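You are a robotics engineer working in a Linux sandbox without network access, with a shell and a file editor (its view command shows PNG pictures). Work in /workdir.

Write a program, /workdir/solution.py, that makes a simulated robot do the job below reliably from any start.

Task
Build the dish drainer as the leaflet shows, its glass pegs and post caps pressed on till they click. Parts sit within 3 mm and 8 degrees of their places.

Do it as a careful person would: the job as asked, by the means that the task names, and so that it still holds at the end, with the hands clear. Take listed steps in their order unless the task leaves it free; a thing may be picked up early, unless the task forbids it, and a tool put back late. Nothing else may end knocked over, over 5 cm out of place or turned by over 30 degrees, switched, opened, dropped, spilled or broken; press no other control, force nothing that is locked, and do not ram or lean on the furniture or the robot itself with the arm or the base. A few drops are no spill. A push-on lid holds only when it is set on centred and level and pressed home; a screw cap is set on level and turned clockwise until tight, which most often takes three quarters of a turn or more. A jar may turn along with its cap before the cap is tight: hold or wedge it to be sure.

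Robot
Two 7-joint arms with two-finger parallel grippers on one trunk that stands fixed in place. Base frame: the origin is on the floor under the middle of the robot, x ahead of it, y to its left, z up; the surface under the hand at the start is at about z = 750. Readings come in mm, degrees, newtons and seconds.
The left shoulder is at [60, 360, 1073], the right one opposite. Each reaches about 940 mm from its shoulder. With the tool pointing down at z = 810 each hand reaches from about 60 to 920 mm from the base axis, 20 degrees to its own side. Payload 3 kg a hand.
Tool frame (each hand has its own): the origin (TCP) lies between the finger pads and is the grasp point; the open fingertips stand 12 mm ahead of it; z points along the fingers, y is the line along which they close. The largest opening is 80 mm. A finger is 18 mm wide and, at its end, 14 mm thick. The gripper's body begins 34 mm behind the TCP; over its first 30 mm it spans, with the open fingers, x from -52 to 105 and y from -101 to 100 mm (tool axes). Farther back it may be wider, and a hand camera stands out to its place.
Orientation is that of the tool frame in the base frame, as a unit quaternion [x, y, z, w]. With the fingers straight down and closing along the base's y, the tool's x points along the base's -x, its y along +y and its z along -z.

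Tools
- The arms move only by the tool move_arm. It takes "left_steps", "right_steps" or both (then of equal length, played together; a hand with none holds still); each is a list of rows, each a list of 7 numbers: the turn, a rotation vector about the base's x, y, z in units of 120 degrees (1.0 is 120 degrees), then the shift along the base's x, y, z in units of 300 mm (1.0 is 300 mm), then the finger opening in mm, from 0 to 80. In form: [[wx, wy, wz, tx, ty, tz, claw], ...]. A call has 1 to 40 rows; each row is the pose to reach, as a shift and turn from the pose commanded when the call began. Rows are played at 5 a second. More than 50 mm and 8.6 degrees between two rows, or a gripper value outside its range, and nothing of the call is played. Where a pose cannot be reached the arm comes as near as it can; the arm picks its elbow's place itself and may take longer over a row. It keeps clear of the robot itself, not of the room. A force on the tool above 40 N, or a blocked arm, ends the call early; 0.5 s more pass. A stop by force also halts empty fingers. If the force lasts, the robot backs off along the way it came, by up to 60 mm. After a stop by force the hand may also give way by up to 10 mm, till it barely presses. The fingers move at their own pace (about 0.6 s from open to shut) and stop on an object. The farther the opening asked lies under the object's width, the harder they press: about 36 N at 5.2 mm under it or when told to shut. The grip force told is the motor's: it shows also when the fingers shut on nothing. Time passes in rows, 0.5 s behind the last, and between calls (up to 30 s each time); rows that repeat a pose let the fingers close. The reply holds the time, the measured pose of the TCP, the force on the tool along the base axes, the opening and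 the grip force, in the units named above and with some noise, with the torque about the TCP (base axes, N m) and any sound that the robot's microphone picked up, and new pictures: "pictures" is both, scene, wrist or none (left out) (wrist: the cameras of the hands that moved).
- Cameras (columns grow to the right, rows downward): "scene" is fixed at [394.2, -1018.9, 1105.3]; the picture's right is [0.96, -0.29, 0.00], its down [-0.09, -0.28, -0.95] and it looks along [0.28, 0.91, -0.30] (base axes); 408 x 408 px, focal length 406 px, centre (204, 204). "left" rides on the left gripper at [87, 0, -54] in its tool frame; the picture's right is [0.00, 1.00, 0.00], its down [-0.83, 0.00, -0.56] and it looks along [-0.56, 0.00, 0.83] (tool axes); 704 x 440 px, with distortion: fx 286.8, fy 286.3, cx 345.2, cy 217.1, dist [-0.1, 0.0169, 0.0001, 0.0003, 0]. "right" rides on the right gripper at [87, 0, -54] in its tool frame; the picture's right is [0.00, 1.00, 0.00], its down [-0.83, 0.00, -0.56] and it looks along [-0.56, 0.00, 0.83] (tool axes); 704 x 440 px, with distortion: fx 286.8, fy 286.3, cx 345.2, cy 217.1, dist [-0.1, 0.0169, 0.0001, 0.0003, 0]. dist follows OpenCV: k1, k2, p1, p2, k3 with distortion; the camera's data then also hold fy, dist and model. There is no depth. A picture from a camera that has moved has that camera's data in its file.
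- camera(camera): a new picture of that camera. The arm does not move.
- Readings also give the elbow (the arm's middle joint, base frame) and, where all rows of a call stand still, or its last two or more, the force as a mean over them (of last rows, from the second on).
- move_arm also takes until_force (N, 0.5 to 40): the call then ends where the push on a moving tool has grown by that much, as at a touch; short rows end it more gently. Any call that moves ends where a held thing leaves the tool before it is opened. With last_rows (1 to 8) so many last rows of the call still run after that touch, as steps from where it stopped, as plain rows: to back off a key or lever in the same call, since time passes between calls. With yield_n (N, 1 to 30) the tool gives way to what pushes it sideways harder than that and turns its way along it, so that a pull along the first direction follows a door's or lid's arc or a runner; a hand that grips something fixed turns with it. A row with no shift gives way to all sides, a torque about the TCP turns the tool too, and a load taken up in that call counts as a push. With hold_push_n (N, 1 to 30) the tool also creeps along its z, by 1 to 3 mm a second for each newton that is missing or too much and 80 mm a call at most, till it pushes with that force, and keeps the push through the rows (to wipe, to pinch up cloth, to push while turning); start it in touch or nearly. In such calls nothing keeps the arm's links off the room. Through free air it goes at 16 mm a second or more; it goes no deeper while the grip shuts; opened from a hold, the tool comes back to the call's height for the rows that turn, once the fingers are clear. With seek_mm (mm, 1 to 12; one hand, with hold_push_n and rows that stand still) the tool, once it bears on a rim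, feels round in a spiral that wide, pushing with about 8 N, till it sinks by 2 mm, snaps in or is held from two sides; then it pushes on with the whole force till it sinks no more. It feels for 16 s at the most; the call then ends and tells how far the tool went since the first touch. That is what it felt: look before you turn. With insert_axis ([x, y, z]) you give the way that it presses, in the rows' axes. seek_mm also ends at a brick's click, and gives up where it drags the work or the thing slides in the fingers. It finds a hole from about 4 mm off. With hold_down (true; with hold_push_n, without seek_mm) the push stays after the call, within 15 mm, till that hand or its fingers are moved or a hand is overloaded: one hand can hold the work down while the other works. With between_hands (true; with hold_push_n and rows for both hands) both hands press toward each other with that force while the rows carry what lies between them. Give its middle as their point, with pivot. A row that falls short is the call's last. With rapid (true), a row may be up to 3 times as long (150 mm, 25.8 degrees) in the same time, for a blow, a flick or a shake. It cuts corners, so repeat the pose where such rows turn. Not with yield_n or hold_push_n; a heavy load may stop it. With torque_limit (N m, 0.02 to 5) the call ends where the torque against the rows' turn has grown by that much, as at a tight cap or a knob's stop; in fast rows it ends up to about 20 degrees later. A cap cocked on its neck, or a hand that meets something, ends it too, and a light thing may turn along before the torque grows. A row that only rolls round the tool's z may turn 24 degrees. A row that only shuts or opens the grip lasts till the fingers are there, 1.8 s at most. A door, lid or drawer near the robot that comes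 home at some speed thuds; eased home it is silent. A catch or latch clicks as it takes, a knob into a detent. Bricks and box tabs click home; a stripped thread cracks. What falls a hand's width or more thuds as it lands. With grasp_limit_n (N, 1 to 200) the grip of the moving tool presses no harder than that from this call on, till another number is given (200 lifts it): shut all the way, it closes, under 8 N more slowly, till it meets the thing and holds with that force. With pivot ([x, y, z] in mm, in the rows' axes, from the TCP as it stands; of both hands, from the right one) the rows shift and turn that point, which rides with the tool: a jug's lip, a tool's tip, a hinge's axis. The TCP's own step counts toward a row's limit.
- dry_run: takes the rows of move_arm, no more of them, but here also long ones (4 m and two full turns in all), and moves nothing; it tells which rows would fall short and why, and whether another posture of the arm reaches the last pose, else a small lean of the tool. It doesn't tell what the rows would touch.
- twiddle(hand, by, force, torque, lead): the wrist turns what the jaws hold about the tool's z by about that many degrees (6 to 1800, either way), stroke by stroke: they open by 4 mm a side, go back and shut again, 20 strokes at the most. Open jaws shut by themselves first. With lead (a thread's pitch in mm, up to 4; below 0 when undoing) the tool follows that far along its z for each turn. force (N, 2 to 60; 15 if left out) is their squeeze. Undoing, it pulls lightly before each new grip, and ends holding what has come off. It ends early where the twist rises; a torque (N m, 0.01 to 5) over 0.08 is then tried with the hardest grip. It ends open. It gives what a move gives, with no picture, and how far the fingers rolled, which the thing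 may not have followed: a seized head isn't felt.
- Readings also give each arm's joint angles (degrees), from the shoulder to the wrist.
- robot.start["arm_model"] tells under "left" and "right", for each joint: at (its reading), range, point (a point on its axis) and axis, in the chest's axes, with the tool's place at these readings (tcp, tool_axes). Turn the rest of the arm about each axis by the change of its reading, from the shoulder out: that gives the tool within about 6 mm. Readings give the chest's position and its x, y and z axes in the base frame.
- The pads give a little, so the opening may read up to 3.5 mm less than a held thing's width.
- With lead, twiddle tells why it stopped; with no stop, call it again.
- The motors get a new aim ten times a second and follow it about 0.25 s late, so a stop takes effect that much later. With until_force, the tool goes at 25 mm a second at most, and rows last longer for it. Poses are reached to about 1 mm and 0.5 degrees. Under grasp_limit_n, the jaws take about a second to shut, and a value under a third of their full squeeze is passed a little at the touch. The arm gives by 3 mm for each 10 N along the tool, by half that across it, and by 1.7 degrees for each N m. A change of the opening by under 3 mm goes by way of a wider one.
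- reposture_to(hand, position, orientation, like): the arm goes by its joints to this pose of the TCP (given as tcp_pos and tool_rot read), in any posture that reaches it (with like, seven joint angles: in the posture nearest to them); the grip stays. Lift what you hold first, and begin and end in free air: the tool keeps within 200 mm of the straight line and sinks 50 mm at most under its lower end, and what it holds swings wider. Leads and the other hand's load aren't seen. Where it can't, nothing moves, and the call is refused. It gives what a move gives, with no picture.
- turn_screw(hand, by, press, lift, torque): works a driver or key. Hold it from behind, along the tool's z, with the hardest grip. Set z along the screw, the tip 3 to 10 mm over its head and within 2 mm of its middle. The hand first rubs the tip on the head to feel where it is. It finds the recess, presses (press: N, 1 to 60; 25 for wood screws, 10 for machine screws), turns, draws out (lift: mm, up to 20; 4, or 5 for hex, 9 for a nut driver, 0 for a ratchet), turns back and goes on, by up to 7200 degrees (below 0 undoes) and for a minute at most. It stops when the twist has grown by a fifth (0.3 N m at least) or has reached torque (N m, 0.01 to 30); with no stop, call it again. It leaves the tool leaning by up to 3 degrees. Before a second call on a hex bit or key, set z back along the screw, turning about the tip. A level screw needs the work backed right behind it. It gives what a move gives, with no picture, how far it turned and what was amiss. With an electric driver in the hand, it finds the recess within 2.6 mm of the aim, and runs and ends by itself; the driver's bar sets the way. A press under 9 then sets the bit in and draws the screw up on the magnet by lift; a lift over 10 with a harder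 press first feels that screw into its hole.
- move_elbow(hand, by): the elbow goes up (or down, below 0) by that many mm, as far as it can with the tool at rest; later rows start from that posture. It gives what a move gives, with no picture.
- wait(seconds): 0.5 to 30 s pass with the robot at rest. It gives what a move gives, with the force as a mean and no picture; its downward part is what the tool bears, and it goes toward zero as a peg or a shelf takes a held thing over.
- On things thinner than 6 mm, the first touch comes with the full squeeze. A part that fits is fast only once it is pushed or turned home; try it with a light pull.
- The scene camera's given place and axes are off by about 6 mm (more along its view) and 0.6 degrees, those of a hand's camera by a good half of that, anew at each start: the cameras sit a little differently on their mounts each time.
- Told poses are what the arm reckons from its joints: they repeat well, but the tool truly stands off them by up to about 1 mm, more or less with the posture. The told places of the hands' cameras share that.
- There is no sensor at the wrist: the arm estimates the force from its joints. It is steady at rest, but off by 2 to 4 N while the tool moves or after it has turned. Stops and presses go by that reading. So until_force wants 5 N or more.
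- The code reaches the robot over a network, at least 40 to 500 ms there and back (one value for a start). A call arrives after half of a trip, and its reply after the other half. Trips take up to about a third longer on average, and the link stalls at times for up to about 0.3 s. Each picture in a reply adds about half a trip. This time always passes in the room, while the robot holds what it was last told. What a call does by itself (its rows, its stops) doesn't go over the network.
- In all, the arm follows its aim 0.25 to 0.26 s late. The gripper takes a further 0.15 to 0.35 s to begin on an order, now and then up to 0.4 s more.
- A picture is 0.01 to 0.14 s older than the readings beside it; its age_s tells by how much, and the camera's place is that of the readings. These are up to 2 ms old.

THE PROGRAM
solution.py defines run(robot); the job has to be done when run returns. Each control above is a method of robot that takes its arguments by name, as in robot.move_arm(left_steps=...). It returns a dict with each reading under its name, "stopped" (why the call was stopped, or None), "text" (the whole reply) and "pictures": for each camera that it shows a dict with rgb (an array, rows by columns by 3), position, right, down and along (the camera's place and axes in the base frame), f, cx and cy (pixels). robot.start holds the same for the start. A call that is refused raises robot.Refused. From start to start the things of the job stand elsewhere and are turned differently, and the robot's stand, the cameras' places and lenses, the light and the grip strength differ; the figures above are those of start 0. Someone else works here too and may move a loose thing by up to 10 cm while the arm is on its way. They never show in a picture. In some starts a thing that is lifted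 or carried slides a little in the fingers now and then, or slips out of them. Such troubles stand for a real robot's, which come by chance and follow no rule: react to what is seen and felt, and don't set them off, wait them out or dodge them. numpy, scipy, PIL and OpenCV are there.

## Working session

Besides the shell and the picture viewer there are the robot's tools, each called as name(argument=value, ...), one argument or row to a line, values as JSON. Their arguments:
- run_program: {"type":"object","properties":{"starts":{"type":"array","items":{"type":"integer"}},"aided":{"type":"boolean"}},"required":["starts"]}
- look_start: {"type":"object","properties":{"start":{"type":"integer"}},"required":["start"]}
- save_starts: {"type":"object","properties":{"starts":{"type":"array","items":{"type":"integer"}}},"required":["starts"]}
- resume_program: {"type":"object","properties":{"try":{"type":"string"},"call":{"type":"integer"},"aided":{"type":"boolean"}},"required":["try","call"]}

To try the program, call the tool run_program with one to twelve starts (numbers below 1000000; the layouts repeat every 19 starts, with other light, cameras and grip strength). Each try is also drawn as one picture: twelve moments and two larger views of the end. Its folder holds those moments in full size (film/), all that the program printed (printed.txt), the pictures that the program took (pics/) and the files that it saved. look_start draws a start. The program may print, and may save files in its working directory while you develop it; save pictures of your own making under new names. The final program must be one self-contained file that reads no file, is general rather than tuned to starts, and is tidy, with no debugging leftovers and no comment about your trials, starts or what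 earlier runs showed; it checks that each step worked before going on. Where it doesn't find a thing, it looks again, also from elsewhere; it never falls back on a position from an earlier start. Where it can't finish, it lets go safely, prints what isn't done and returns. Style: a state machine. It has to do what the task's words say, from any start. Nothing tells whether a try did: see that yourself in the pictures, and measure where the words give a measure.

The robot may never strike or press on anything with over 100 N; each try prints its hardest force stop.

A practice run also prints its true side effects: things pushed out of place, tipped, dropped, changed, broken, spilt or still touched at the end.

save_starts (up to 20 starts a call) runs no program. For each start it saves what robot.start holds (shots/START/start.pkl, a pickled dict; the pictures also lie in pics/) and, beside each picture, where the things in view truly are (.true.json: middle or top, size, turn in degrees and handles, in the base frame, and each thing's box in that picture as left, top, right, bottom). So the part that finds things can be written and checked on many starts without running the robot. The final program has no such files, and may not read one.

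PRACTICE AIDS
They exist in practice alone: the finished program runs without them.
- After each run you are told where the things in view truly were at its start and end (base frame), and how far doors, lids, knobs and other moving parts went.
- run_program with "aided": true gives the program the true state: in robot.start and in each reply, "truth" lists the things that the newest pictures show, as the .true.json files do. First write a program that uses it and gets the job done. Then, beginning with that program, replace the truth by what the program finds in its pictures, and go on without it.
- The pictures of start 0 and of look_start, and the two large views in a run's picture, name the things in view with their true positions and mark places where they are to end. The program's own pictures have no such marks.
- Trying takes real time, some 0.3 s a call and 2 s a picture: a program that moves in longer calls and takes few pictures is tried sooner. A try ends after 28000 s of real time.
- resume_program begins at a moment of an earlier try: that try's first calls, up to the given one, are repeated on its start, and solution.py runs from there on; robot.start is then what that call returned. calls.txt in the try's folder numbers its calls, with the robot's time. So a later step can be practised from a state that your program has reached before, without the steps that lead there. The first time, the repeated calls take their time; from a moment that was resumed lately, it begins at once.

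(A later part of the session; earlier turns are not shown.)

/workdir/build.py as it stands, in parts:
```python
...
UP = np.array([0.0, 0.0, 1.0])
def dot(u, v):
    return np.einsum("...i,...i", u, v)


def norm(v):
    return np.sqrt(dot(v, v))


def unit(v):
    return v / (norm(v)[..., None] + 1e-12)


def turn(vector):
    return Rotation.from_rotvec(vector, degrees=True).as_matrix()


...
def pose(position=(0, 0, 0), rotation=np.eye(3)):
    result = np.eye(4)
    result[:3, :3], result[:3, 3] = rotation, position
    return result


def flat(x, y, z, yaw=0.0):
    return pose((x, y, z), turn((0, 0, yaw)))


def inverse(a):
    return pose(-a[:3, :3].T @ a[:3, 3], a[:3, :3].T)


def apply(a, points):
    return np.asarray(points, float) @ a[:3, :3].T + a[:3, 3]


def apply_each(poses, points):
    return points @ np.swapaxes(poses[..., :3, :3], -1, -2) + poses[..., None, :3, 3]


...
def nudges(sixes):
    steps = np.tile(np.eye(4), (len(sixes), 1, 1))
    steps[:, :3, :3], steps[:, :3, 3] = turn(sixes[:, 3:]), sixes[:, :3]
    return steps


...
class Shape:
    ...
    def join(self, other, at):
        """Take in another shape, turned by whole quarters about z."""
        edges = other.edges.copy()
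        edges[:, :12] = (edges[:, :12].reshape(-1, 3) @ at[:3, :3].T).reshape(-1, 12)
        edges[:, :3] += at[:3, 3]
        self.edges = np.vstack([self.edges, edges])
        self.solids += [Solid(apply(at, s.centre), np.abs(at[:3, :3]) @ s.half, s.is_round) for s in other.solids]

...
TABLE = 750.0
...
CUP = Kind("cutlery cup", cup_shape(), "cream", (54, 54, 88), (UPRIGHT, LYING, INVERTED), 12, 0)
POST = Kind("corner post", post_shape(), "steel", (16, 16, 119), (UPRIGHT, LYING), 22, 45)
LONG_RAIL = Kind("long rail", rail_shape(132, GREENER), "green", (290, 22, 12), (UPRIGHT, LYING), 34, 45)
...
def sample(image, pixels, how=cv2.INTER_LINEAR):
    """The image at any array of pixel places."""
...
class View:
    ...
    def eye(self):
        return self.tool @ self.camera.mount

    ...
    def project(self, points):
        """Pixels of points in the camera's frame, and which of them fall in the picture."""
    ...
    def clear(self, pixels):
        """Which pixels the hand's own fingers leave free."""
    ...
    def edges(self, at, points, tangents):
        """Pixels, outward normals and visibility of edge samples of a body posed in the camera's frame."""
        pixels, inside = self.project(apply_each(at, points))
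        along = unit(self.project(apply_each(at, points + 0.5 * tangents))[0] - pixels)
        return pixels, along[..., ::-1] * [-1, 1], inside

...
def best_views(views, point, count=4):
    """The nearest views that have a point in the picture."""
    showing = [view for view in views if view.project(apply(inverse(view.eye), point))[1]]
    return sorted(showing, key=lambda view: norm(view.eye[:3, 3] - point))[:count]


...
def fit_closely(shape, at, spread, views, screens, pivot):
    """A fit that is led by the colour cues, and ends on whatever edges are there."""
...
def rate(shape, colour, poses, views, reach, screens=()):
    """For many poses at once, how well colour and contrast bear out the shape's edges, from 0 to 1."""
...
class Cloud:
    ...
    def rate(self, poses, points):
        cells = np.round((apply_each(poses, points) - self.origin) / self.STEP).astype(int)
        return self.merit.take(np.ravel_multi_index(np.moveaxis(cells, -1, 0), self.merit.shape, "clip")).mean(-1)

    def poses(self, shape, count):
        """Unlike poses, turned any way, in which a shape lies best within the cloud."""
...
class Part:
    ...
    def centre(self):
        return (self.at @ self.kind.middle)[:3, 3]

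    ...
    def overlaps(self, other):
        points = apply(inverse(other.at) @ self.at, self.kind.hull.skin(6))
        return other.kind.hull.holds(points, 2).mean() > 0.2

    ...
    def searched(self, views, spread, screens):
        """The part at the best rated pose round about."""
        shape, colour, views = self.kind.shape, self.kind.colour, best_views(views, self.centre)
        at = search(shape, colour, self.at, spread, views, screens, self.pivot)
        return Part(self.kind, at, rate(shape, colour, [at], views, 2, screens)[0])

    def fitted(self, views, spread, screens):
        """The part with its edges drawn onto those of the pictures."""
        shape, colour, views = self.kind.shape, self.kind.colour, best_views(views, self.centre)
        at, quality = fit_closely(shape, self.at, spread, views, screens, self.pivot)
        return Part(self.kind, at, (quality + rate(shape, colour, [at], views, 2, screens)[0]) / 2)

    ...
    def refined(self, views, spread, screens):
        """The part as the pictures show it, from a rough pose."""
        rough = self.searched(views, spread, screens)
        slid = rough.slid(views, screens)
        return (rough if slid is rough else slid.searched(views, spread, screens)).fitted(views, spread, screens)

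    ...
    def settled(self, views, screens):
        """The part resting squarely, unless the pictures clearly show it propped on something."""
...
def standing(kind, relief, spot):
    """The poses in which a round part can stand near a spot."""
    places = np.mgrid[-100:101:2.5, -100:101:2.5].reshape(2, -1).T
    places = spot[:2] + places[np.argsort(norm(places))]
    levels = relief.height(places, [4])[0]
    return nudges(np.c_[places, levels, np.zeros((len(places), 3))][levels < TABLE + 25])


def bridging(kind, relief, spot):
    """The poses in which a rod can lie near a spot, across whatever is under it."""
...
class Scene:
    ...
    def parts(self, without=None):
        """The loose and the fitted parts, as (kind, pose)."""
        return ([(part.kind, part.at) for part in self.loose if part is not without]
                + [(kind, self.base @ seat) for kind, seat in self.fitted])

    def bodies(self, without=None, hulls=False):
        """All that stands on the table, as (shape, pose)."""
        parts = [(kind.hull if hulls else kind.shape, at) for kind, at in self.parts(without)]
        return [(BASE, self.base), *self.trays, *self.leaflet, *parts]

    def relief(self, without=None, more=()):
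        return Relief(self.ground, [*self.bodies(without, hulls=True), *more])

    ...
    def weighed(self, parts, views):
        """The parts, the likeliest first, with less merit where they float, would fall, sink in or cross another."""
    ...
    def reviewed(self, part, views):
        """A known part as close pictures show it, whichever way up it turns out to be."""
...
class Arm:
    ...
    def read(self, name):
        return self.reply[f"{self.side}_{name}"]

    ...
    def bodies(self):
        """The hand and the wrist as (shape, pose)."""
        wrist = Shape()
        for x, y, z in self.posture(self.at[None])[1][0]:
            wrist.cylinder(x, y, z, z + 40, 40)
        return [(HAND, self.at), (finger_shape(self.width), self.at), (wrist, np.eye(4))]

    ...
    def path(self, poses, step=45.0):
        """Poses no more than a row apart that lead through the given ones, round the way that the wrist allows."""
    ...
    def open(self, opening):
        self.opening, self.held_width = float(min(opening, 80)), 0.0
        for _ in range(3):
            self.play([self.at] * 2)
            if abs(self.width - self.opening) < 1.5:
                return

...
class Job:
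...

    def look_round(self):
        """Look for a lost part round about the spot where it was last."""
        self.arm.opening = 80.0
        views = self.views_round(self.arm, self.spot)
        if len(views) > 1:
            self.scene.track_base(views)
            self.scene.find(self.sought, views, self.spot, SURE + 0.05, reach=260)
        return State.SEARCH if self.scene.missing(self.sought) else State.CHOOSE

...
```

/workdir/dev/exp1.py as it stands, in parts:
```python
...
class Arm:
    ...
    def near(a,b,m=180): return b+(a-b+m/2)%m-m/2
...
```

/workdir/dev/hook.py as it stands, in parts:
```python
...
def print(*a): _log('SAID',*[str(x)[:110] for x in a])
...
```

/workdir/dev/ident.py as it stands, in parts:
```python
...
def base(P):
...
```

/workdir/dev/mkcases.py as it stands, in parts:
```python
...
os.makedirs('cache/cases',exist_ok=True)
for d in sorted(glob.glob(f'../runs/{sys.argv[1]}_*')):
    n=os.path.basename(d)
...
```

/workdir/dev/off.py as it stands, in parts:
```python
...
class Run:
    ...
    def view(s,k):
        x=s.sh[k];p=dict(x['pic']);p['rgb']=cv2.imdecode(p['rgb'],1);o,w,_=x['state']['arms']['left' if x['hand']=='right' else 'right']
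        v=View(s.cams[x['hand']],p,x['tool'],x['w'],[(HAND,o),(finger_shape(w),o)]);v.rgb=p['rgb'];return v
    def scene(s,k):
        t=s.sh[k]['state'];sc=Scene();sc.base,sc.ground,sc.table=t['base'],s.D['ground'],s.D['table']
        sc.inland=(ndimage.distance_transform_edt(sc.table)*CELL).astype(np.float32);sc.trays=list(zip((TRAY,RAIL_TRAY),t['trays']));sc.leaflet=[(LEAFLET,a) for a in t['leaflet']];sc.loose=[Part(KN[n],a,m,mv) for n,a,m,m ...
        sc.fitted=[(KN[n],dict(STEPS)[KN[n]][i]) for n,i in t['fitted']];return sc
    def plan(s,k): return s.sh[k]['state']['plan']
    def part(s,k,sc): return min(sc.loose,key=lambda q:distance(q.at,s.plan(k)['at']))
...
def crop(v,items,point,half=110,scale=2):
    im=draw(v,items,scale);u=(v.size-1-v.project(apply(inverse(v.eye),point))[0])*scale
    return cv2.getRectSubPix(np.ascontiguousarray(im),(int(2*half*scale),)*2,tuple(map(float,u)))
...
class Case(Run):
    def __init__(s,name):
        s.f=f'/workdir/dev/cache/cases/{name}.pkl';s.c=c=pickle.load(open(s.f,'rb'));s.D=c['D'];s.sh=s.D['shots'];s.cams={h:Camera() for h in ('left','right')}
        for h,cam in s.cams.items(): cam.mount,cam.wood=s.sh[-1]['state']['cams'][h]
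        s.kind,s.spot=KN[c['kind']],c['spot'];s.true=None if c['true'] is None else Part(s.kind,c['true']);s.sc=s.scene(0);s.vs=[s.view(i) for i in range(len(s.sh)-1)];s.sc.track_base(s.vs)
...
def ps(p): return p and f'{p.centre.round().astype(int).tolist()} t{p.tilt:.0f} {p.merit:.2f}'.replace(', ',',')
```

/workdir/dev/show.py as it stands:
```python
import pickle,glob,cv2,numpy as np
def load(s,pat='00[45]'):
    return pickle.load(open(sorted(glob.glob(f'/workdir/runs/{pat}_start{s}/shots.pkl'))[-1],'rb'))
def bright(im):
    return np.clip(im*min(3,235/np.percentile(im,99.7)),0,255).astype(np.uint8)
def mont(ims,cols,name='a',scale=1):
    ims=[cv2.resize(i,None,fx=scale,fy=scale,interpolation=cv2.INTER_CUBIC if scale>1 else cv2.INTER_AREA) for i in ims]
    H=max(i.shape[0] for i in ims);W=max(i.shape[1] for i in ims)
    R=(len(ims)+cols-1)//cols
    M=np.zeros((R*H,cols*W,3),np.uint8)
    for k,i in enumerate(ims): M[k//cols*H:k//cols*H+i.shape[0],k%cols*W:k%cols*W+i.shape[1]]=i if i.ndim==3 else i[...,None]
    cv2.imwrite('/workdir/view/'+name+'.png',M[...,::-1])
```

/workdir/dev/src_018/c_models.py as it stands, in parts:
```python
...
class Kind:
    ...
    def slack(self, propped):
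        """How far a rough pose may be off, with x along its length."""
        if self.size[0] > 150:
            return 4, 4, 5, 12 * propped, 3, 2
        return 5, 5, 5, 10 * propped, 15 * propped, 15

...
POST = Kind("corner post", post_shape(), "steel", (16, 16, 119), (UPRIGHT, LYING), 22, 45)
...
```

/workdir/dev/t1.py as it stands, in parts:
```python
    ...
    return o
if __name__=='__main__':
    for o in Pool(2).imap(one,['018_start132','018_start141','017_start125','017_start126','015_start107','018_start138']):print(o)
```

View /workdir/view/a.png

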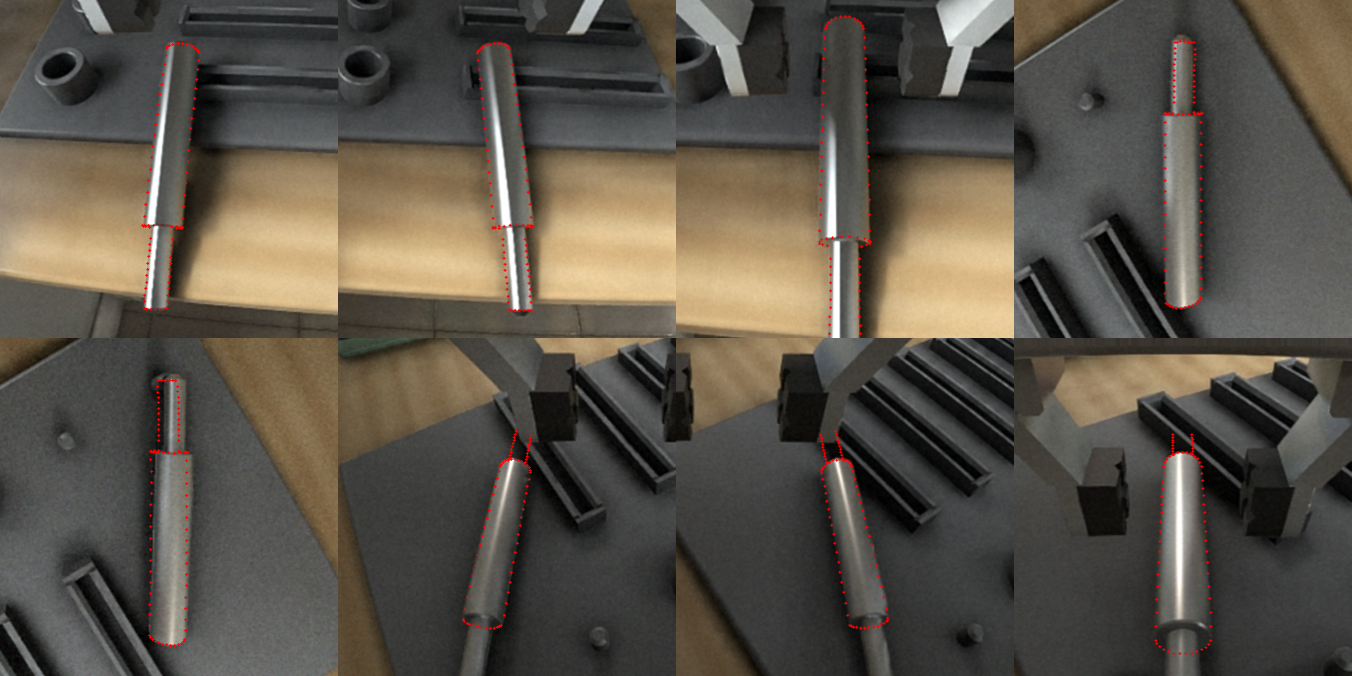

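```bash
cd /workdir/dev && export OMP_NUM_THREADS=1 && sed -n '/^def post_shape/,/^def /p' ../src/c_models.py; sed -n 1,58p ../src/b_shapes.py | grep -n "=" | head -12; cat > t.py <<'E'
from off import *
R=Run('018_start137')
for k in (91,97):
    sc=R.scene(k);part=R.part(k,sc);vs=[R.view(k),R.view(k+1)]
    rest=copy.copy(sc);rest.loose=[o for o in sc.loose if o is not part]
    screens, spread = rest.bodies(), POST.slack(part.tilt % 90 > 1)
    print(part.tilt,spread)
    rv=[part.fitted(vs, spread, screens), part.searched(vs, spread, screens).settled(vs, screens),part.refined(vs, spread, screens)]
    print([ps(p) for p in rv]);rest.weighed(rv,vs);print([ps(p) for p in rv]); s=sc.reviewed(part,vs);print(ps(s))
    for p in rv+[s]:
        print(fit_closely(POST.shape,p.at,(.01,)*6,vs,screens,p.pivot)[1],rate(POST.shape,'steel',[p.at],vs,2,screens))
E
python t.py
```

```text
def post_shape():
    shape = Shape(5)
    shape.rod((0, 0, 2), (0, 0, 83), ANY, 7.8, 7.8)
    shape.spacing = 2.5
    shape.rod((0, 0, 88), (0, 0, 115), ANY, 4.4, 4.4)
    shape.ring((0, 0, 84.3), 8, BRIGHTER)
    shape.ring((0, 0, 116.3), 4.5, BRIGHTER, 1, (0.5, 1))
    shape.spacing = 1.8
    shape.ring((0, 0, 0.7), 7.6, ANY, -1, (1, 0), (0, -1))
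    shape.ring((0, 0, 0.7), 7.6, ANY, 1, (0, -1), (1, 0))
    shape.ring((0, 0, 84.3), 7.9, ANY, 1, (1, 0), (0, 1))
    shape.cylinder(0, 0, 1, 84.3, 7.8)
    shape.cylinder(0, 0, 84.3, 116.3, 4.4)
    return shape


def peg_shape():
4:ANY = (0.0, 0.0, 0.0)
5:BRIGHTER = (0.58, 0.58, 0.58)
6:DARKER = (-0.58, -0.58, -0.58)
7:GREENER = (-1.6, 1.6, 0.0)
8:PALER = (0.0, 0.3, 1.2)
9:BLUER = (-1.6, 0.0, 1.6)
17:    is_round: bool = False
21:        start, half, ways = points - self.centre, np.maximum(self.half + grow, 0), ways + 1e-9
22:        first, second = (-half - start) / ways, (half - start) / ways
23:        enter, leave = np.minimum(first, second).max(-1), np.maximum(first, second).min(-1)
25:            start, ways = start[..., :2], ways[..., :2]
26:            square = dot(ways, ways)
89.99991905563392 (5, 5, 5, np.int64(10), np.int64(15), 15)
['[680,277,767] t88 0.74', '[677,279,777] t111 0.70', '[678,278,775] t104 0.68']
['[680,277,767] t88 0.74', '[677,279,777] t111 0.55', '[678,278,775] t104 0.54']
[663,248,766] t94 0.81
0.7826393132488574 [0.69]
0.6446963296894799 [0.73]
0.6871819466352462 [0.7]
0.7784811790120236 [0.83]
90.00009914172257 (5, 5, 5, np.int64(0), np.int64(0), 15)
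['[470,405,756] t90 0.53', '[445,405,759] t90 0.62', '[436,406,757] t90 0.80']
['[470,405,756] t90 0.53', '[445,405,759] t90 0.62', '[436,406,757] t90 0.80']
[436,406,757] t91 0.83
0.6070205570978893 [0.45]
0.6256576013058807 [0.64]
0.7866666666666666 [0.79]
0.8120805369127517 [0.8]
```

```bash
cd /workdir/dev && export OMP_NUM_THREADS=1 && mkdir -p cache/rods && cat > mkrods.py <<'E'
# labelled groups of views with loose posts (aided runs) -> cache/rods/*.pkl
from off import *
from multiprocessing import Pool
def one(d):
    n=os.path.basename(d);R=Run(n);tags=[x['tag'] for x in R.sh];k=0;out=[];known={}
    groups=[]
    while k<len(tags):
        e=k+1
        while e<len(tags) and tags[e]==tags[k] and (tags[k]!='inspect' or e-k<2):e+=1
        if tags[k] in('look_round','inspect','search') and e-k>1:groups.append((k,e))
        k=e
    def posts(k,e): return {tuple(t['centre'])+(t['tilt'],t['yaw']) for i in range(k,e) for t in R.sh[i]['truth'] or [] if t['name']=='corner post' and (t['tilt']>3 or t['centre'][2]<815)}
    for k,e in groups:
        for t in posts(k,e):known.setdefault(t,[]).extend(range(k,e))
    P={}
    for t,ks in known.items():
        c=np.array(t[:3]);ks=sorted(ks,key=lambda i:norm(R.sh[i]['tool'][:3,3]-c))[:14];vs=best_views([R.view(i) for i in ks],c,8)
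        if not vs:continue
        ps_=np.array([flat(*c,a)@pose(rotation=turn((0,t[3],0)))@inverse(POST.middle) for a in np.arange(0,360,1.)])
        r=rate(POST.shape,None,ps_,vs,2);a=r.argmax();p=Part(POST,ps_[a]).fitted(vs,(.4,.4,.4,0,.5,1),R.scene(ks[0]).bodies()[:3]);P[t]=p.at
        out.append(f'{c.astype(int).tolist()} t{t[3]} d{(a-t[4])%360:.0f} {p.merit:.2f}'.replace(', ',','))
    for k,e in groups:
        st=R.sh[k]['state'];kind=st['sought'] if tags[k]!='inspect' else R.plan(k)['kind']
        if kind!='corner post':continue
        T=[P[t] for t in posts(k,e) if t in P]
        if tags[k]=='inspect':
            q=Part(POST,R.plan(k)['at']);spot=q.centre
            if q.tilt<3 and spot[2]>815:continue
        else:spot=st['spot']
        pickle.dump(dict(D=dict(R.D,shots=R.sh[k:e]+R.sh[-1:]),kind=kind,spot=spot,true=min(T,key=lambda a:norm(a[:3,3]-(spot if spot is not None else 0)),default=None),all=T,tag=tags[k]),open(f'cache/rods/{n[:3]}_{n[9:]}_{k}{tags[k][0]}.pkl','wb'))
    return n[9:]+' '+' | '.join(out)
if __name__=='__main__':print('\n'.join(Pool(2).map(one,sorted(glob.glob(f'../runs/{sys.argv[1]}_*')),1)))
E
time python mkrods.py 018; ls cache/rods | wc -l; ls cache/rods | grep -c l.pkl
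```

```text
132 
133 [692,-36,782] t90 d89 0.69 | [671,216,776] t90 d270 0.82 | [633,404,758] t90 d90 0.53 | [540,-64,778] t104 d92 0.65 | [672,-525,758] t90 d90 0.73
134 [517,138,758] t90 d270 0.76 | [443,164,758] t90 d269 0.80 | [718,309,766] t90 d271 0.69 | [629,197,809] t0 d232 0.70 | [614,-426,758] t90 d273 0.50 | [540,-64,815] t155 d332 0.54
135 [878,-12,758] t90 d270 0.73 | [595,227,776] t90 d271 0.68 | [517,128,809] t0 d9 0.69 | [596,253,776] t90 d271 0.76
136 [682,325,766] t90 d91 0.85 | [554,122,758] t90 d90 0.72 | [612,-413,809] t0 d335 0.67 | [751,-158,770] t77 d133 0.72 | [553,-501,758] t90 d266 0.48 | [768,265,770] t86 d268 0.86 | [516,105,758] t90 d270 0.75 | [576,129,809] t0 d46 0.70
137 [535,181,776] t90 d270 0.78 | [424,-495,758] t90 d271 0.68 | [506,-8,810] t39 d311 0.71 | [401,254,766] t103 d72 0.76 | [680,277,770] t86 d93 0.81 | [437,406,758] t90 d90 0.81 | [680,277,770] t86 d91 0.77 | [436,404,758] t90 d90 0.79 | [682,279,770] t86 d92 0.79 | [688,277,766] t90 d89 0.83 | [629,298,769] t87 d93 0.85 | [630,295,769] t87 d93 0.84 | [630,295,766] t90 d90 0.83 | [470,405,758] t90 d271 0.61
138 [547,302,776] t90 d270 0.76 | [387,184,758] t90 d269 0.77 | [677,370,766] t90 d90 0.70 | [676,369,766] t90 d90 0.68 | [679,365,766] t90 d89 0.66 | [679,364,766] t90 d90 0.65 | [684,373,766] t90 d89 0.66
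139 [658,420,766] t90 d270 0.81 | [530,-68,758] t90 d270 0.61
140 [546,257,809] t0 d127 0.78
141 [733,389,773] t100 d273 0.80 | [515,268,758] t90 d270 0.60 | [761,358,770] t98 d303 0.83 | [508,29,758] t90 d269 0.72 | [534,328,772] t75 d70 0.75
172
58
real	0m11.226s
user	0m17.440s
sys	0m1.442s
```

```bash
cd /workdir/dev && export OMP_NUM_THREADS=1 && python - <<'E'
import re
s=open('off.py').read()
s=s.replace("s.f=f'/workdir/dev/cache/cases/{name}.pkl';","s.f=f'/workdir/dev/cache/{\"cases\" if name[-1].isdigit() else \"rods\"}/{name}.pkl';")
open('off.py','w').write(s)
E
cat > t.py <<'E'
from off import *
N=[os.path.basename(f)[:-4] for f in sorted(glob.glob('cache/rods/*l.pkl'))]
ims=[];seen=[]
for n in N:
    C=Case(n)
    if C.true is None or any(norm(C.true.centre-c)<6 for c in seen) or not best_views(C.vs,C.true.centre):continue
    seen.append(C.true.centre);row=[]
    for v in best_views(C.vs,C.true.centre)[:3]:
        at=inverse(v.eye)@C.true.at;eye=inverse(at)[:3,3];nn=unit(np.cross(UP,eye))
        s_,u=np.mgrid[-20:140:.8,-15:15.1:.8]
        px,ok=v.project(apply(at,s_[...,None]*UP+u[...,None]*nn));row.append(sample(bright(v.rgb),px)[::-1])
    im=np.hstack(row+[np.zeros_like(row[0])]*(3-len(row))+[np.zeros((200,8,3),np.uint8)]).copy();cv2.putText(im,n[4:],(0,10),0,.35,(255,0,0));ims.append(im)
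mont(ims,11)
E
python t.py; python lg.py 018_start134
```

```text
018_start134 
!INJ post [598 246 854]; L#60 ( (517 138 757) 90 .75); post l0 [516 137 756] -> [500 173 756] t90 DRAG 0/0; L#66 ( (442 164 757) 90 .77); post l9 [442 163 757] -> [717 367 768] t90 DOWN89 0/0; post l4 [717 307 765] -> [627 195 750] t90 DOWN0 45/45; post l1 [627 195 808] t0 seat 15/15; post l0 [578 403 817] t0 seat 0/0; 
!INJ post [740 163 809]; L#86 ( (741 164 820) 0 .66); post l0 [741 163 819] t0 seat 0/0; post l0 [630 403 817] t0 seat 0/0; 
!INJ post [532 -22 870]; L#95 ; S#99 ( (700 -469 768) 90 .52); post r8 [700 -469 768] -> [456 -412 768] t90 DOWN89 15/15; !a post gone; i#107 .43 d5; L#109 ; S#113 ( (730 -401 757) 96 .54); post r0 [729 -400 756] -> [593 -419 762] t96 DRAG 0/0; !a post gone; i#121 .46 d20; L#123 ; S#127 ( (561 14 822) 161 .52); post r8 [561 13 822] -> [612 -368 768] t161 DOWN89 57/15; i#143 .80 d129; post r7 [612 -427 757] t90 seat 45/45; i#147 .61 d118; post l0 [526 403 817] t0 seat 0/0; 
!INJ post [507 263 803]; L#156 ( (494 266 817) 0 .68); post l0 [493 265 817] t0 seat 0/0; post l0 [486 95 819] t0 seat 0/0; !Not done: 2 x long rail; !Not done: 2 x short rail; !Not done: 4 x post cap
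```

View /workdir/view/a.png

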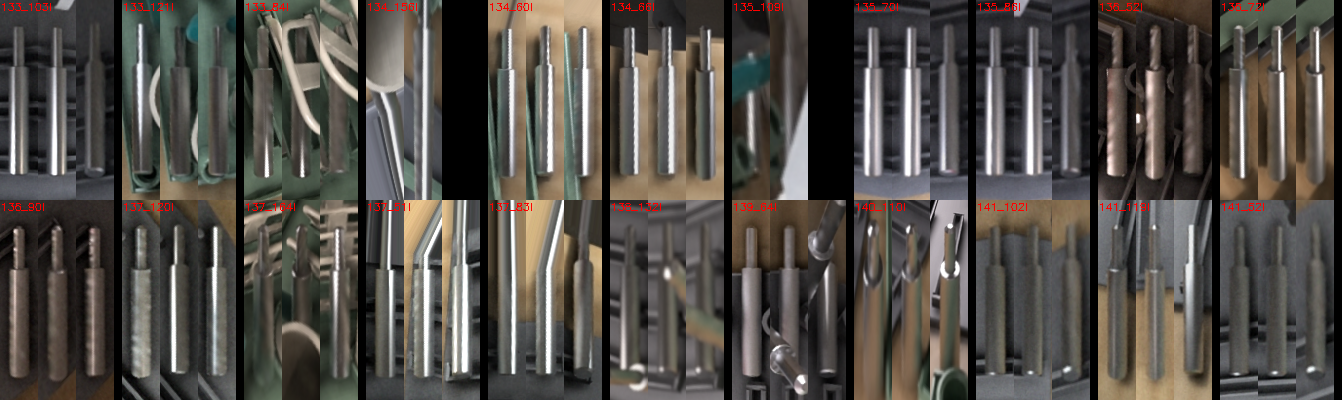

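```bash
cd /workdir && sed -n '/^def tray_shape/,/^def /p;/^def hoop_shape/,/^def /p' src/c_models.py; sed -n '/^FRAME/,$p' src/c_models.py; sed -n '/^def nudges/,/^def /p;/^def apply_each/,/^def /p;/^def norm/,/^def /p;/^def dot/,/^def /p' src/a_geometry.py; head -16 src/a_geometry.py; cd dev; for f in cache/cases/*; do python - $f <<'E'
import pickle,sys,os
c=pickle.load(open(sys.argv[1],'rb'))
if c['kind']=='corner post':print(os.path.basename(sys.argv[1])[:-4],'-' if c['true'] is None else c['true'][:3,3].round().astype(int).tolist(),end='; ')
E
done; ls cache/cases | wc -l
```

```text
def hoop_shape():
    shape = Shape(5)
    shape.block_outline((0, 0, 9.5), (49.8, 3, 9.5), PALER)
    arch = [(43.5, 0, 22), (39.9, 0, 46), (37, 0, 58), (30, 0, 66.3), (23, 0, 69), (12, 0, 69.8)]
    arch += [(-x, y, z) for x, y, z in arch[::-1]]
    for a, b in zip(arch, arch[1:]):
        shape.rod(a, b, PALER, 3.1, 3.1)
    shape.box(0, 0, 0, 19, 49.8, 3)
    shape.box(0, 0, 19, 68, 9.5, 2.8)
    shape.box(0, 0, 68, 71.5, 24, 2)
    for side in (-1, 1):
        shape.box(side * 40.2, 0, 36, 52, 0.8, 1.5)
        shape.box(side * 33.5, 0, 61, 63, 1, 1.5)
    return shape


def post_shape():
def tray_shape(half_x, half_y, holders=()):
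    shape = Shape(10)
    shape.block_outline((0, 0, PLATE / 2), (half_x, half_y, PLATE / 2), BLUER)
    shape.box(0, 0, 0, PLATE, half_x, half_y)
    for x, y, height, holder_x, holder_y in holders:
        shape.box(x, y, 0, PLATE + height, holder_x, holder_y)
    return shape


def leaflet_shape():
FRAME = (POST, *RAILS)

# How the upright parts come packed, in the tray's frame.
PACKED = {HOOP: [flat(45 * k - 127.8, -40.4, PLATE, 90) for k in range(5)],
          POST: [flat(52 * k - 129.8, 65.8, PLATE) for k in range(4)],
          PEG: [flat(52 * k + 78.2, 65.8, PLATE) for k in range(2)]}
TRAY = tray_shape(159, 104, [(*at[:2, 3], 12, 7, 54) for at in PACKED[HOOP]]
                  + [(*at[:2, 3], 12, 10, 10) for at in PACKED[POST]])
RAIL_TRAY = tray_shape(159, 104, [(x, y, 10, 7, 15) for x in (-80, 80) for y in (30, 82)]
                       + [(x, y, 10, 7, 16) for x in (-110, -10) for y in (-81, -29)])


def dot(u, v):
    return np.einsum("...i,...i", u, v)


def norm(v):
def norm(v):
    return np.sqrt(dot(v, v))


def unit(v):
def apply_each(poses, points):
    return points @ np.swapaxes(poses[..., :3, :3], -1, -2) + poses[..., None, :3, 3]


def shifted(a, by):
def nudges(sixes):
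    steps = np.tile(np.eye(4), (len(sixes), 1, 1))
    steps[:, :3, :3], steps[:, :3, 3] = turn(sixes[:, 3:]), sixes[:, :3]
    return steps


def offset(a, b):
import copy
import itertools
from dataclasses import dataclass, replace
from enum import Enum, auto
from functools import cache, cached_property

import cv2
import numpy as np
from scipy import ndimage
from scipy.optimize import linear_sum_assignment
from scipy.spatial.transform import Rotation

# ---------------------------------------------------------------- poses (4 x 4, mm, degrees)

UP = np.array([0.0, 0.0, 1.0])

015_102_91 [530, 153, 757]; 015_103_67 [738, 365, 766]; 015_104_100 [648, 259, 750]; 015_106_392 [652, 415, 766]; 015_106_415 [524, 161, 698]; 015_106_431 [618, 471, 766]; 015_106_456 [529, 220, 757]; 015_106_463 [540, 121, 698]; 016_117_66 [435, 105, 758]; 016_119_123 [472, 288, 785]; 016_119_88 [520, 254, 758]; 017_122_135 [524, 358, 774]; 017_122_159 [700, 535, 766]; 017_123_105 [525, 363, 757]; 017_124_60 [680, 225, 766]; 017_124_75 [680, 225, 767]; 017_125_76 [547, 357, 774]; 017_126_105 [664, 421, 777]; 017_127_103 [614, 321, 757]; 017_128_127 -; 017_131_203 -; 017_131_78 [630, 21, 766]; 100
```

```bash
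cd /workdir/dev && export OMP_NUM_THREADS=1 && cat > rod.py <<'E'
from off import *
def heights(self,bodies):
    blobs=[]
    for shape,at in bodies:
        local=inverse(self.eye)@at
        for solid in shape.solids:
            skin=solid.skin(20);corners,inside=self.project(apply(local,skin))
            if inside.any(): blobs.append((apply(at,skin)[:,2].max(),corners))
        rods=shape.edges[shape.edges[:,15]>0]
        points=apply(local,rods[:,:3]);ring=np.array([turn((0,0,a))[0] for a in range(0,360,45)])
        corners,inside=self.project(points[:,None]+1.2*rods[:,15,None,None]*ring)
        blobs+=[(z,c) for z,c,i in zip(apply(at,rods[:,:3])[:,2],corners,inside) if i.any()]
    m=np.zeros(self.light.shape,np.float32)
    for z,c in sorted(blobs,key=lambda b:b[0]): cv2.fillConvexPoly(m,cv2.convexHull(c.round().astype(np.int32)),z-TABLE)
    return m
ST=np.array([-20,-12,5,14,23,32,41,50,59,68,77,93,102,111,127,135],np.float32)
AC=np.array([-9.6,-6.2,-2.8,0,2.8,6.2,9.6],np.float32)
BODY,PIN=slice(2,11),slice(11,14)
def layers(v,bodies):
    h=heights(v,bodies);g=np.mgrid[:h.shape[0],:h.shape[1]][::-1].transpose(1,2,0)
    h[~v.clear(g)]=500;h[heights(v,v.screens)>0]=500
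    return np.dstack([v.tone,h]).astype(np.float32)
def feats(poses,views,L):
    S=0;W=0
    for v,im in zip(views,L):
        at=(inverse(v.eye)@poses).astype(np.float32);axis=at[:,None,:3,3]+ST[:,None]*at[:,None,:3,2]
        side=np.cross(at[:,:3,2],unit(axis[:,7]));sine=norm(side)
        px,ins=v.project(axis);way=v.project(axis+unit(side)[:,None])[0]-px
        patch=sample(im,(px[:,:,None]+AC[:,None]*way[:,:,None]))
        T,H=patch[...,:3],patch[...,3];z=poses[:,2,3,None]+ST*poses[:,2,2,None]-TABLE
        seen=(ins&(H[:,:,1:6].max(2)<z+10))*np.clip(2*sine-.6,0,1)[:,None].astype(np.float32)
        pair=np.minimum(seen[:,1:],seen[:,:-1])
        G=T[:,:,1:]-T[:,:,:-1];E=np.tanh(np.sqrt(np.maximum(dot(G[:,1:],G[:,:-1]),0))/.15)
        K=np.abs(H[:,:,1:]-H[:,:,:-1])>3;K=K|np.roll(K,1,2)&(np.arange(6)>0)|np.roll(K,-1,2)&(np.arange(6)<5);K=K[:,1:]&K[:,:-1]
        A=np.tanh(norm(T[:,1:]-T[:,:-1])/.25);U=E*~K
        Y=T.sum(3);ridge=np.tanh((Y[:,:,2:5].mean(2)-Y[:,:,::6].max(2))/.6)
        mid=T[:,:,2:5].mean(2);ch=mid[...,::2]-mid[...,1:2]-.65*(v.camera.wood+(-.17,.27)).astype(np.float32)
        out=T[:,:,::6]-mid[:,:,None];cd=np.tanh(norm(out[...,::2]-out[...,1:2]).min(2)/.05)
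        b,p=slice(2,10),slice(11,13)
        F=[(U[:,b,::5].mean(2),pair[:,b]),((E*K)[:,b,::5].mean(2),pair[:,b]),(E[:,b,::5].min(2),pair[:,b]),
           (U[:,p,1::3].mean(2),pair[:,p]),((E*K)[:,p,1::3].mean(2),pair[:,p]),(E[:,p,1::3].min(2),pair[:,p]),(U[:,p,::5].mean(2),pair[:,p]),(U[:,b,1:5].mean(2),pair[:,b]),
           (U[:,:1].mean(2),pair[:,:1]),(U[:,14:,1:5].mean(2),pair[:,14:]),
           (A[:,1:2,1:6].mean(2),pair[:,1:2]),(A[:,10:11,1::4].min(2),pair[:,10:11]),(A[:,13:14,2:5].mean(2),pair[:,13:14]),
           (A[:,b,1:6].mean(2),pair[:,b]),(A[:,10:13,2:5].mean(2),pair[:,10:13]),(A[:,b,::6].mean(2),pair[:,b]),
           (ridge[:,BODY],seen[:,BODY]),(ridge[:,PIN],seen[:,PIN]),(np.tanh(norm(ch)/.15)[:,2:14],seen[:,2:14]),(cd[:,2:14],seen[:,2:14]),
           (np.tanh(norm(ch[:,3:14]-ch[:,2:13])/.03),pair[:,2:13])]
        S=S+np.array([dot(f,w) for f,w in F]).T;W=W+np.array([w.sum(1) for f,w in F]).T
    n=np.array([w.shape[1] for f,w in F])
    return S/n,W/n
NAMES='side sideK sidemin pin pinK pinmin pinout shade beyF beyT foot shoul tip varB varP varOut ridgeB ridgeP chroma cdiff cvar'.split()
GOOD='015_102_91 015_103_67 015_104_100 015_106_392 015_106_431 015_106_456 016_117_66 016_119_88 017_122_135 017_122_159 017_123_105 017_124_60 017_125_76 017_126_105 017_127_103 017_131_78'.split()
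def rodcase(n):
    C=Case(n);C.sc.loose=[p for p in C.sc.loose if p.kind is not POST or p.tilt<3 and 815<p.centre[2]<822]
    C.all=[Part(POST,a) for a in C.c.get('all',[C.c['true']] if C.kind is POST else [])]
    if len(C.vs)>5:C.vs=best_views(C.vs,C.true.centre if C.true else C.spot if C.spot is not None else C.sc.base[:3,3],6)
    if n[-1]=='s':C.spot=C.true.centre+(20,30,0) if C.true else C.sc.base[:3,3]
    return C
ALL=GOOD+[os.path.basename(f)[:-4] for f in sorted(glob.glob('/workdir/dev/cache/rods/*.pkl'))]
E
cat > t.py <<'E'
from rod import *
C=rodcase('017_122_135');t=time.time();L=[layers(v,C.sc.bodies()) for v in C.vs];print(time.time()-t)
P=bridging(POST,C.sc.relief(),C.spot);print(len(P),time.time()-t);t=time.time()
for k in range(0,6000,600):feats(P[k:k+600],C.vs,L)
print(time.time()-t);S,W=feats(C.true.at[None],C.vs,L);print(dict(zip(NAMES,(S/W)[0].round(2).tolist())),W)
C=rodcase('018_133_84l');L2=[layers(v,C.sc.bodies()) for v in C.vs]
mont([bright(C.vs[0].rgb),np.clip(np.sqrt(L2[0][...,3])*25,0,255).astype(np.uint8)],2)
E
python t.py
```

```text
0.10527610778808594
52065 0.4206101894378662
0.4183237552642822
{'side': 0.79, 'sideK': 0.02, 'sidemin': 0.64, 'pin': 0.55, 'pinK': 0.09, 'pinmin': 0.54, 'pinout': 0.11, 'shade': 0.75, 'beyF': 0.06, 'beyT': 0.31, 'foot': 0.78, 'shoul': 0.77, 'tip': 0.67, 'varB': 0.24, 'varP': 0.27, 'varOut': 0.51, 'ridgeB': 0.34, 'ridgeP': -0.26, 'chroma': 0.31, 'cdiff': 0.64, 'cvar': 0.18} [[4. 4. 4. 4. 4. 4. 4. 4. 4. 3. 4. 4. 3. 4. 4. 4. 4. 4. 4. 4. 4.]]
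```

View /workdir/view/a.png

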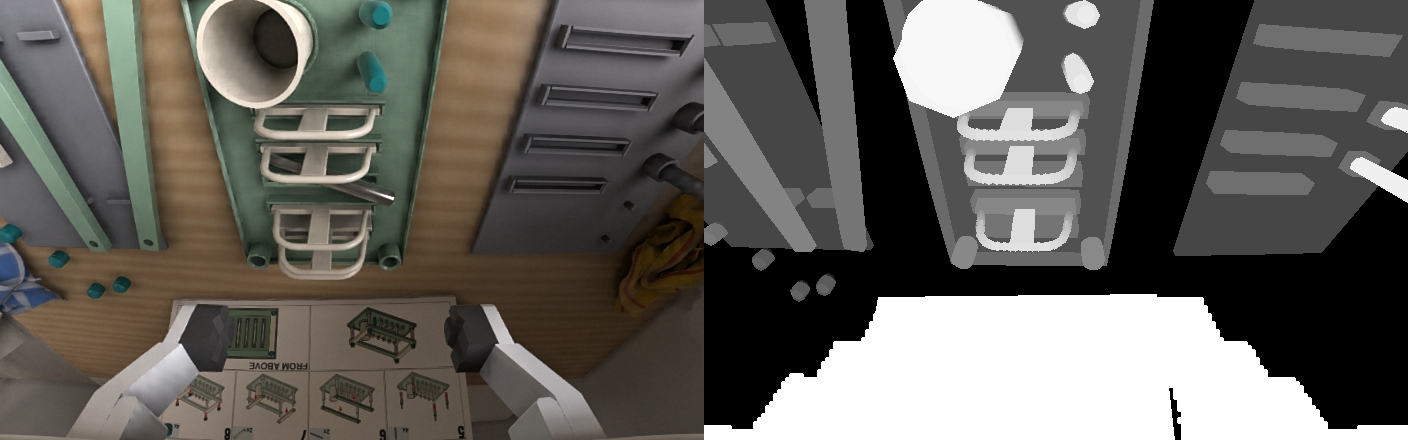

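```bash
cd /workdir/dev && export OMP_NUM_THREADS=1 && cat >> rod.py <<'E'
def vec(poses,vs,L):
    X=[]
    for k in range(0,len(poses),500):
        S,W=feats(poses[k:k+500],vs,L);X.append(np.c_[S,W[:,[0,3]]]/(np.c_[W,W[:,[0,3]]]+.7))
    return np.concatenate(X)
def gapto(a,b): return norm(apply_each(a-b,np.outer((0,119),UP))).max(-1)
def climb(at,f):
    rnd=np.random.default_rng(0);M=POST.middle;Mi=inverse(M)
    sl=nudges(np.array([(0,0,a,fl,0,0) for a in range(-48,49,3) for fl in (0,180)]))
    for sc in (1,1,.6,.3):
        P=at@M@sl@Mi if sc==1 else at[None];at=P[f(P).argmax()]
        d=rnd.normal(size=(100,6))*(2.5,2.5,3,3,3,0)*sc;d[0]=0;P=at@M@nudges(d)@Mi;at=P[f(P).argmax()]
    return at
def cands(C,f,count=24):
    rel=C.sc.relief();P=np.concatenate([bridging(POST,rel,C.spot),standing(POST,rel,C.spot)]);m=f(P);out=[]
    while len(P) and len(out)<count:
        out.append(P[m.argmax()]);ap=norm(apply_each(inverse(out[-1])@P,np.outer((0,80),UP))[...,:2]).max(1)>12;P,m=P[ap],m[ap]
    return np.array(out),np.array([climb(a,f) for a in out])
E
cat > mine.py <<'E'
from rod import *
from multiprocessing import Pool
w=np.load('cache/w.npy') if os.path.exists('cache/w.npy') else np.r_[2,.5,1,1,.3,1,-1,1,-1,-1,1,1,1,-3,-2,0,1,.5,-1,1,-1,0,0,0]
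def one(n):
    C=rodcase(n);B=C.sc.bodies();L=[layers(v,B) for v in C.vs];f=lambda P:vec(P,C.vs,L)@w[:-1]+w[-1]
    if len(C.vs)<2:return None
    raw,P=cands(C,f);pos=[];near=[];rnd=np.random.default_rng(1);M=POST.middle;Mi=inverse(M);T=[]
    for t in C.all:
        if feats(t.at[None],C.vs,L)[1][0,0]<1 or norm((t.centre-C.spot)[:2])>200:continue
        Q=t.at@M@nudges(rnd.normal(size=(150,6))*(.8,.8,1.5,.8,.8,0))@Mi;pos.append(Q[f(Q).argmax()]);T.append(t)
        for s in ((0,0,-35,180,0,0),(0,0,0,180,0,0),(0,0,15,0,0,0),(0,0,-15,0,0,0)):
            Q=t.at@M@nudges(np.array([s],float))@nudges(rnd.normal(size=(100,6))*(1.5,1.5,2,1.5,1.5,0))@Mi;near.append(Q[f(Q).argmax()])
    d=np.min([gapto(P,t.at) for t in C.all]+[np.full(len(P),999)],0);neg=P[d>14]
    neg=np.array([a for a in neg if not any(Part(POST,a).overlaps(Part(*x)) for x in C.sc.parts() if x[0] is POST)])
    V=lambda x:vec(np.array(x),C.vs,L) if len(x) else np.zeros((0,len(w)-1))
    return dict(n=n,pos=V(pos),near=V(near),neg=V(neg),negat=neg,posat=pos,found=[bool((gapto(P,t.at)<10).any()) for t in T],key=[tuple((t.centre/12).round()) for t in T])
if __name__=='__main__':
    N=[];seen={}
    for n in ALL:
        c=pickle.load(open(f'cache/{"cases" if n[-1].isdigit() else "rods"}/{n}.pkl','rb'));key=(n[:7],n[-1]=='i',n[-1]=='s',c['spot'] is not None and n[-1]!='s' and tuple((c['spot'][:2]/40).round()))
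        if key not in seen:seen[key]=1;N.append(n)
    N+=[os.path.basename(f)[:-4] for f in sorted(glob.glob('cache/cases/*')) if pickle.load(open(f,'rb'))['kind'] in('plate hoop','glass peg','post cap')][::3]
    r=[x for x in Pool(2).map(one,N,1) if x];k=len(glob.glob('cache/mined*'));pickle.dump(r,open(f'cache/mined{k}.pkl','wb'))
    print(len(N),'pos',sum(len(x['pos']) for x in r),'missed',[x['n'] for x in r if not all(x['found'])])
E
cat > train.py <<'E'
import numpy as np,pickle,glob,sys
from scipy.optimize import minimize
NAMES='side sideK sidemin pin pinK pinmin pinout shade beyF beyT foot shoul tip varB varP varOut ridgeB ridgeP chroma cdiff cvar visB visP'.split()
F=sorted(glob.glob('cache/mined*'));R=[x for f in F for x in pickle.load(open(f,'rb'))];last=pickle.load(open(F[-1],'rb'))
def fit(R,P,cols,lam=.03):
    X=np.concatenate([x['pos'] for x in P]);N=np.concatenate([x[k] for x in R for k in('neg','near')]);A=np.r_[X,N][:,cols];m=A.mean(0);A=np.c_[A-m,np.ones(len(A))]
    y=np.r_[np.ones(len(X)),-np.ones(len(N))];c=np.where(y>0,2,1/len(F))
    def f(w):
        z=y*(A@w);return c@np.logaddexp(0,-z)+lam*w[:-1]@w[:-1],-A.T@(c*y/(1+np.exp(z)))+2*lam*np.r_[w[:-1],0]
    w=minimize(f,np.zeros(A.shape[1]),jac=True,method='L-BFGS-B').x;W=np.zeros(X.shape[1]+1);W[cols]=w[:-1];W[-1]=w[-1]-m@w[:-1];return W
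def cv(cols,show=False):
    S=sorted({x['n'][:7] for x in R});pos=[];neg=[];bad=[];loss=0
    for k in range(5):
        te=S[k::5];w=fit([x for x in R if x['n'][:7] not in te],[x for x in last if x['n'][:7] not in te],cols)
        for x in last:
            if x['n'][:7] in te:
                s=lambda key,src=R:np.concatenate([y[key] for y in src if y['n']==x['n']])@w[:-1]+w[-1]
                p=s('pos',last);g=s('neg').max(initial=-9);e=s('near').max(initial=-9);pos+=list(p);neg.append(g);loss+=np.logaddexp(0,-p).sum()+np.logaddexp(0,g)+np.logaddexp(0,e-p.max(initial=-9) if len(p) else -9)
                if len(p) and (p.max()<max(g,e)+1 or p.max()<0) or g>-.5:bad.append(f"{x['n'][1:]} {p.round(1)} {g:.1f} {e:.1f}")
    if show:print(' | '.join(bad));print('pos',np.percentile(pos,[0,5,10,25,50,90]).round(1),'neg',np.percentile(neg,[50,75,90,95,100]).round(1))
    return loss
if __name__=='__main__':
    cols=[k for k in range(len(NAMES)) if NAMES[k] not in sys.argv];print(cv(cols,1));w=fit(R,last,cols);np.save('cache/w.npy',w);print(dict(zip(NAMES+['b'],w.round(1).tolist())))
E
rm -f cache/w.npy cache/mined*; time python mine.py && python train.py
```

```text
145 pos 80 missed ['018_133_121l', '018_134_60l', '018_136_81i', '018_137_133i', '018_137_146s', '018_137_162i', '018_137_164l', '018_140_100s', '018_141_110i', '018_141_56i']
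18_135_113s [1.6] -0.4 -1.5 | 18_135_59l [1.3] 1.4 -1.9 | 18_140_100s [-3.3] -4.1 -2.8 | 18_140_110l [-1.8] -4.2 -2.6 | 18_140_118i [-0.4] -2.0 -1.8 | 18_140_84l [] 0.1 -9.0 | 16_119_88 [-1.6] -3.9 -2.6 | 18_136_61i [0.8] -3.0 1.0 | 18_136_69i [-1.9] -2.0 -5.1 | 18_136_76i [-0.6] -2.1 -1.8 | 18_136_81i [-4.5] -0.1 -1.1 | 18_141_102l [-1.2] -3.9 -4.2 | 18_141_106i [-1.2] -2.0 -3.0 | 17_122_159 [-3.8] -5.2 -4.8 | 17_127_103 [-5.] -3.9 -6.3 | 18_137_109i [0.5] -3.9 0.1 | 18_137_111i [2.6] -4.6 2.4 | 18_137_120l [-0.1] -4.8 -4.2 | 18_137_129i [-0.7] -2.4 -2.9 | 18_137_133i [-1.5] -3.4 -3.6 | 18_137_146s [-3.4] -5.9 -3.3 | 18_137_162i [-3.2] -5.6 -5.1 | 18_137_164l [-4.2] -3.3 -4.6 | 18_137_55i [4.9] -0.3 1.2 | 18_137_62i [2.3] -0.1 0.5 | 18_137_83l [0.1] -0.0 0.3 | 18_137_87i [3.3] 0.0 1.7 | 17_123_105 [-1.] -4.6 -3.8 | 18_133_107i [4.8] -0.2 0.6 | 18_133_112i [-2.2] 2.9 2.7 | 18_133_121l [-5.5 -0.4] -5.1 -3.2 | 18_133_125i [-3.4] -4.5 -4.8 | 18_138_96i [-1.7] -2.4 -2.7 | 15_104_100 [-0.9] -5.3 -1.6 | 18_134_147i [-5.6] -2.0 -0.3 | 18_134_156l [] -0.4 -9.0 | 18_139_68i [-2.3] -4.7 -5.4
pos [-5.6 -4.2 -3.3 -0.9  1.2  3.8] neg [-3.3 -2.2 -1.2 -0.2  2.9]
119.68383720736173
{'side': 4.2, 'sideK': 1.1, 'sidemin': 2.8, 'pin': 5.4, 'pinK': 3.2, 'pinmin': 1.2, 'pinout': -4.8, 'shade': -0.3, 'beyF': -3.1, 'beyT': -0.2, 'foot': 0.1, 'shoul': 6.8, 'tip': 0.9, 'varB': -9.4, 'varP': -8.5, 'varOut': 4.4, 'ridgeB': 0.4, 'ridgeP': -0.9, 'chroma': -3.5, 'cdiff': 7.0, 'cvar': -1.9, 'visB': -1.6, 'visP': -2.1, 'b': -8.1}
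real	7m8.029s
user	13m44.267s
sys	0m11.110s
```

```bash
cd /workdir/dev && export OMP_NUM_THREADS=1 && cat > vr.py <<'E'
from rod import *
w=np.load('cache/w.npy');last=pickle.load(open(sorted(glob.glob('cache/mined*'))[-1],'rb'))
key=sys.argv[1];sg=1 if key=='pos' else -1
items=sorted([(sg*(f@w[:-1]+w[-1]),x['n'],k) for x in last for k,f in enumerate(x[key])]);ims=[];done=[]
for s,n,k in items:
    if n in done:continue
    done.append(n);C=rodcase(n);at=[x for x in last if x['n']==n][0][key+'at'][k];c=Part(POST,at).centre;vs=best_views(C.vs,c)
    if not vs:continue
    v=vs[0];h=80*287/norm(v.eye[:3,3]-c);im=cv2.resize(crop(v,[(POST.shape.sketch,at)],c,h,100/h),(200,200));cv2.putText(im,f'{n[1:]} {sg*s:.1f}',(0,12),0,.45,(255,255,0));ims.append(im)
    if len(ims)==int(sys.argv[2]):break
mont(ims,7)
E
python vr.py pos 21
```

```text
(no output)
```

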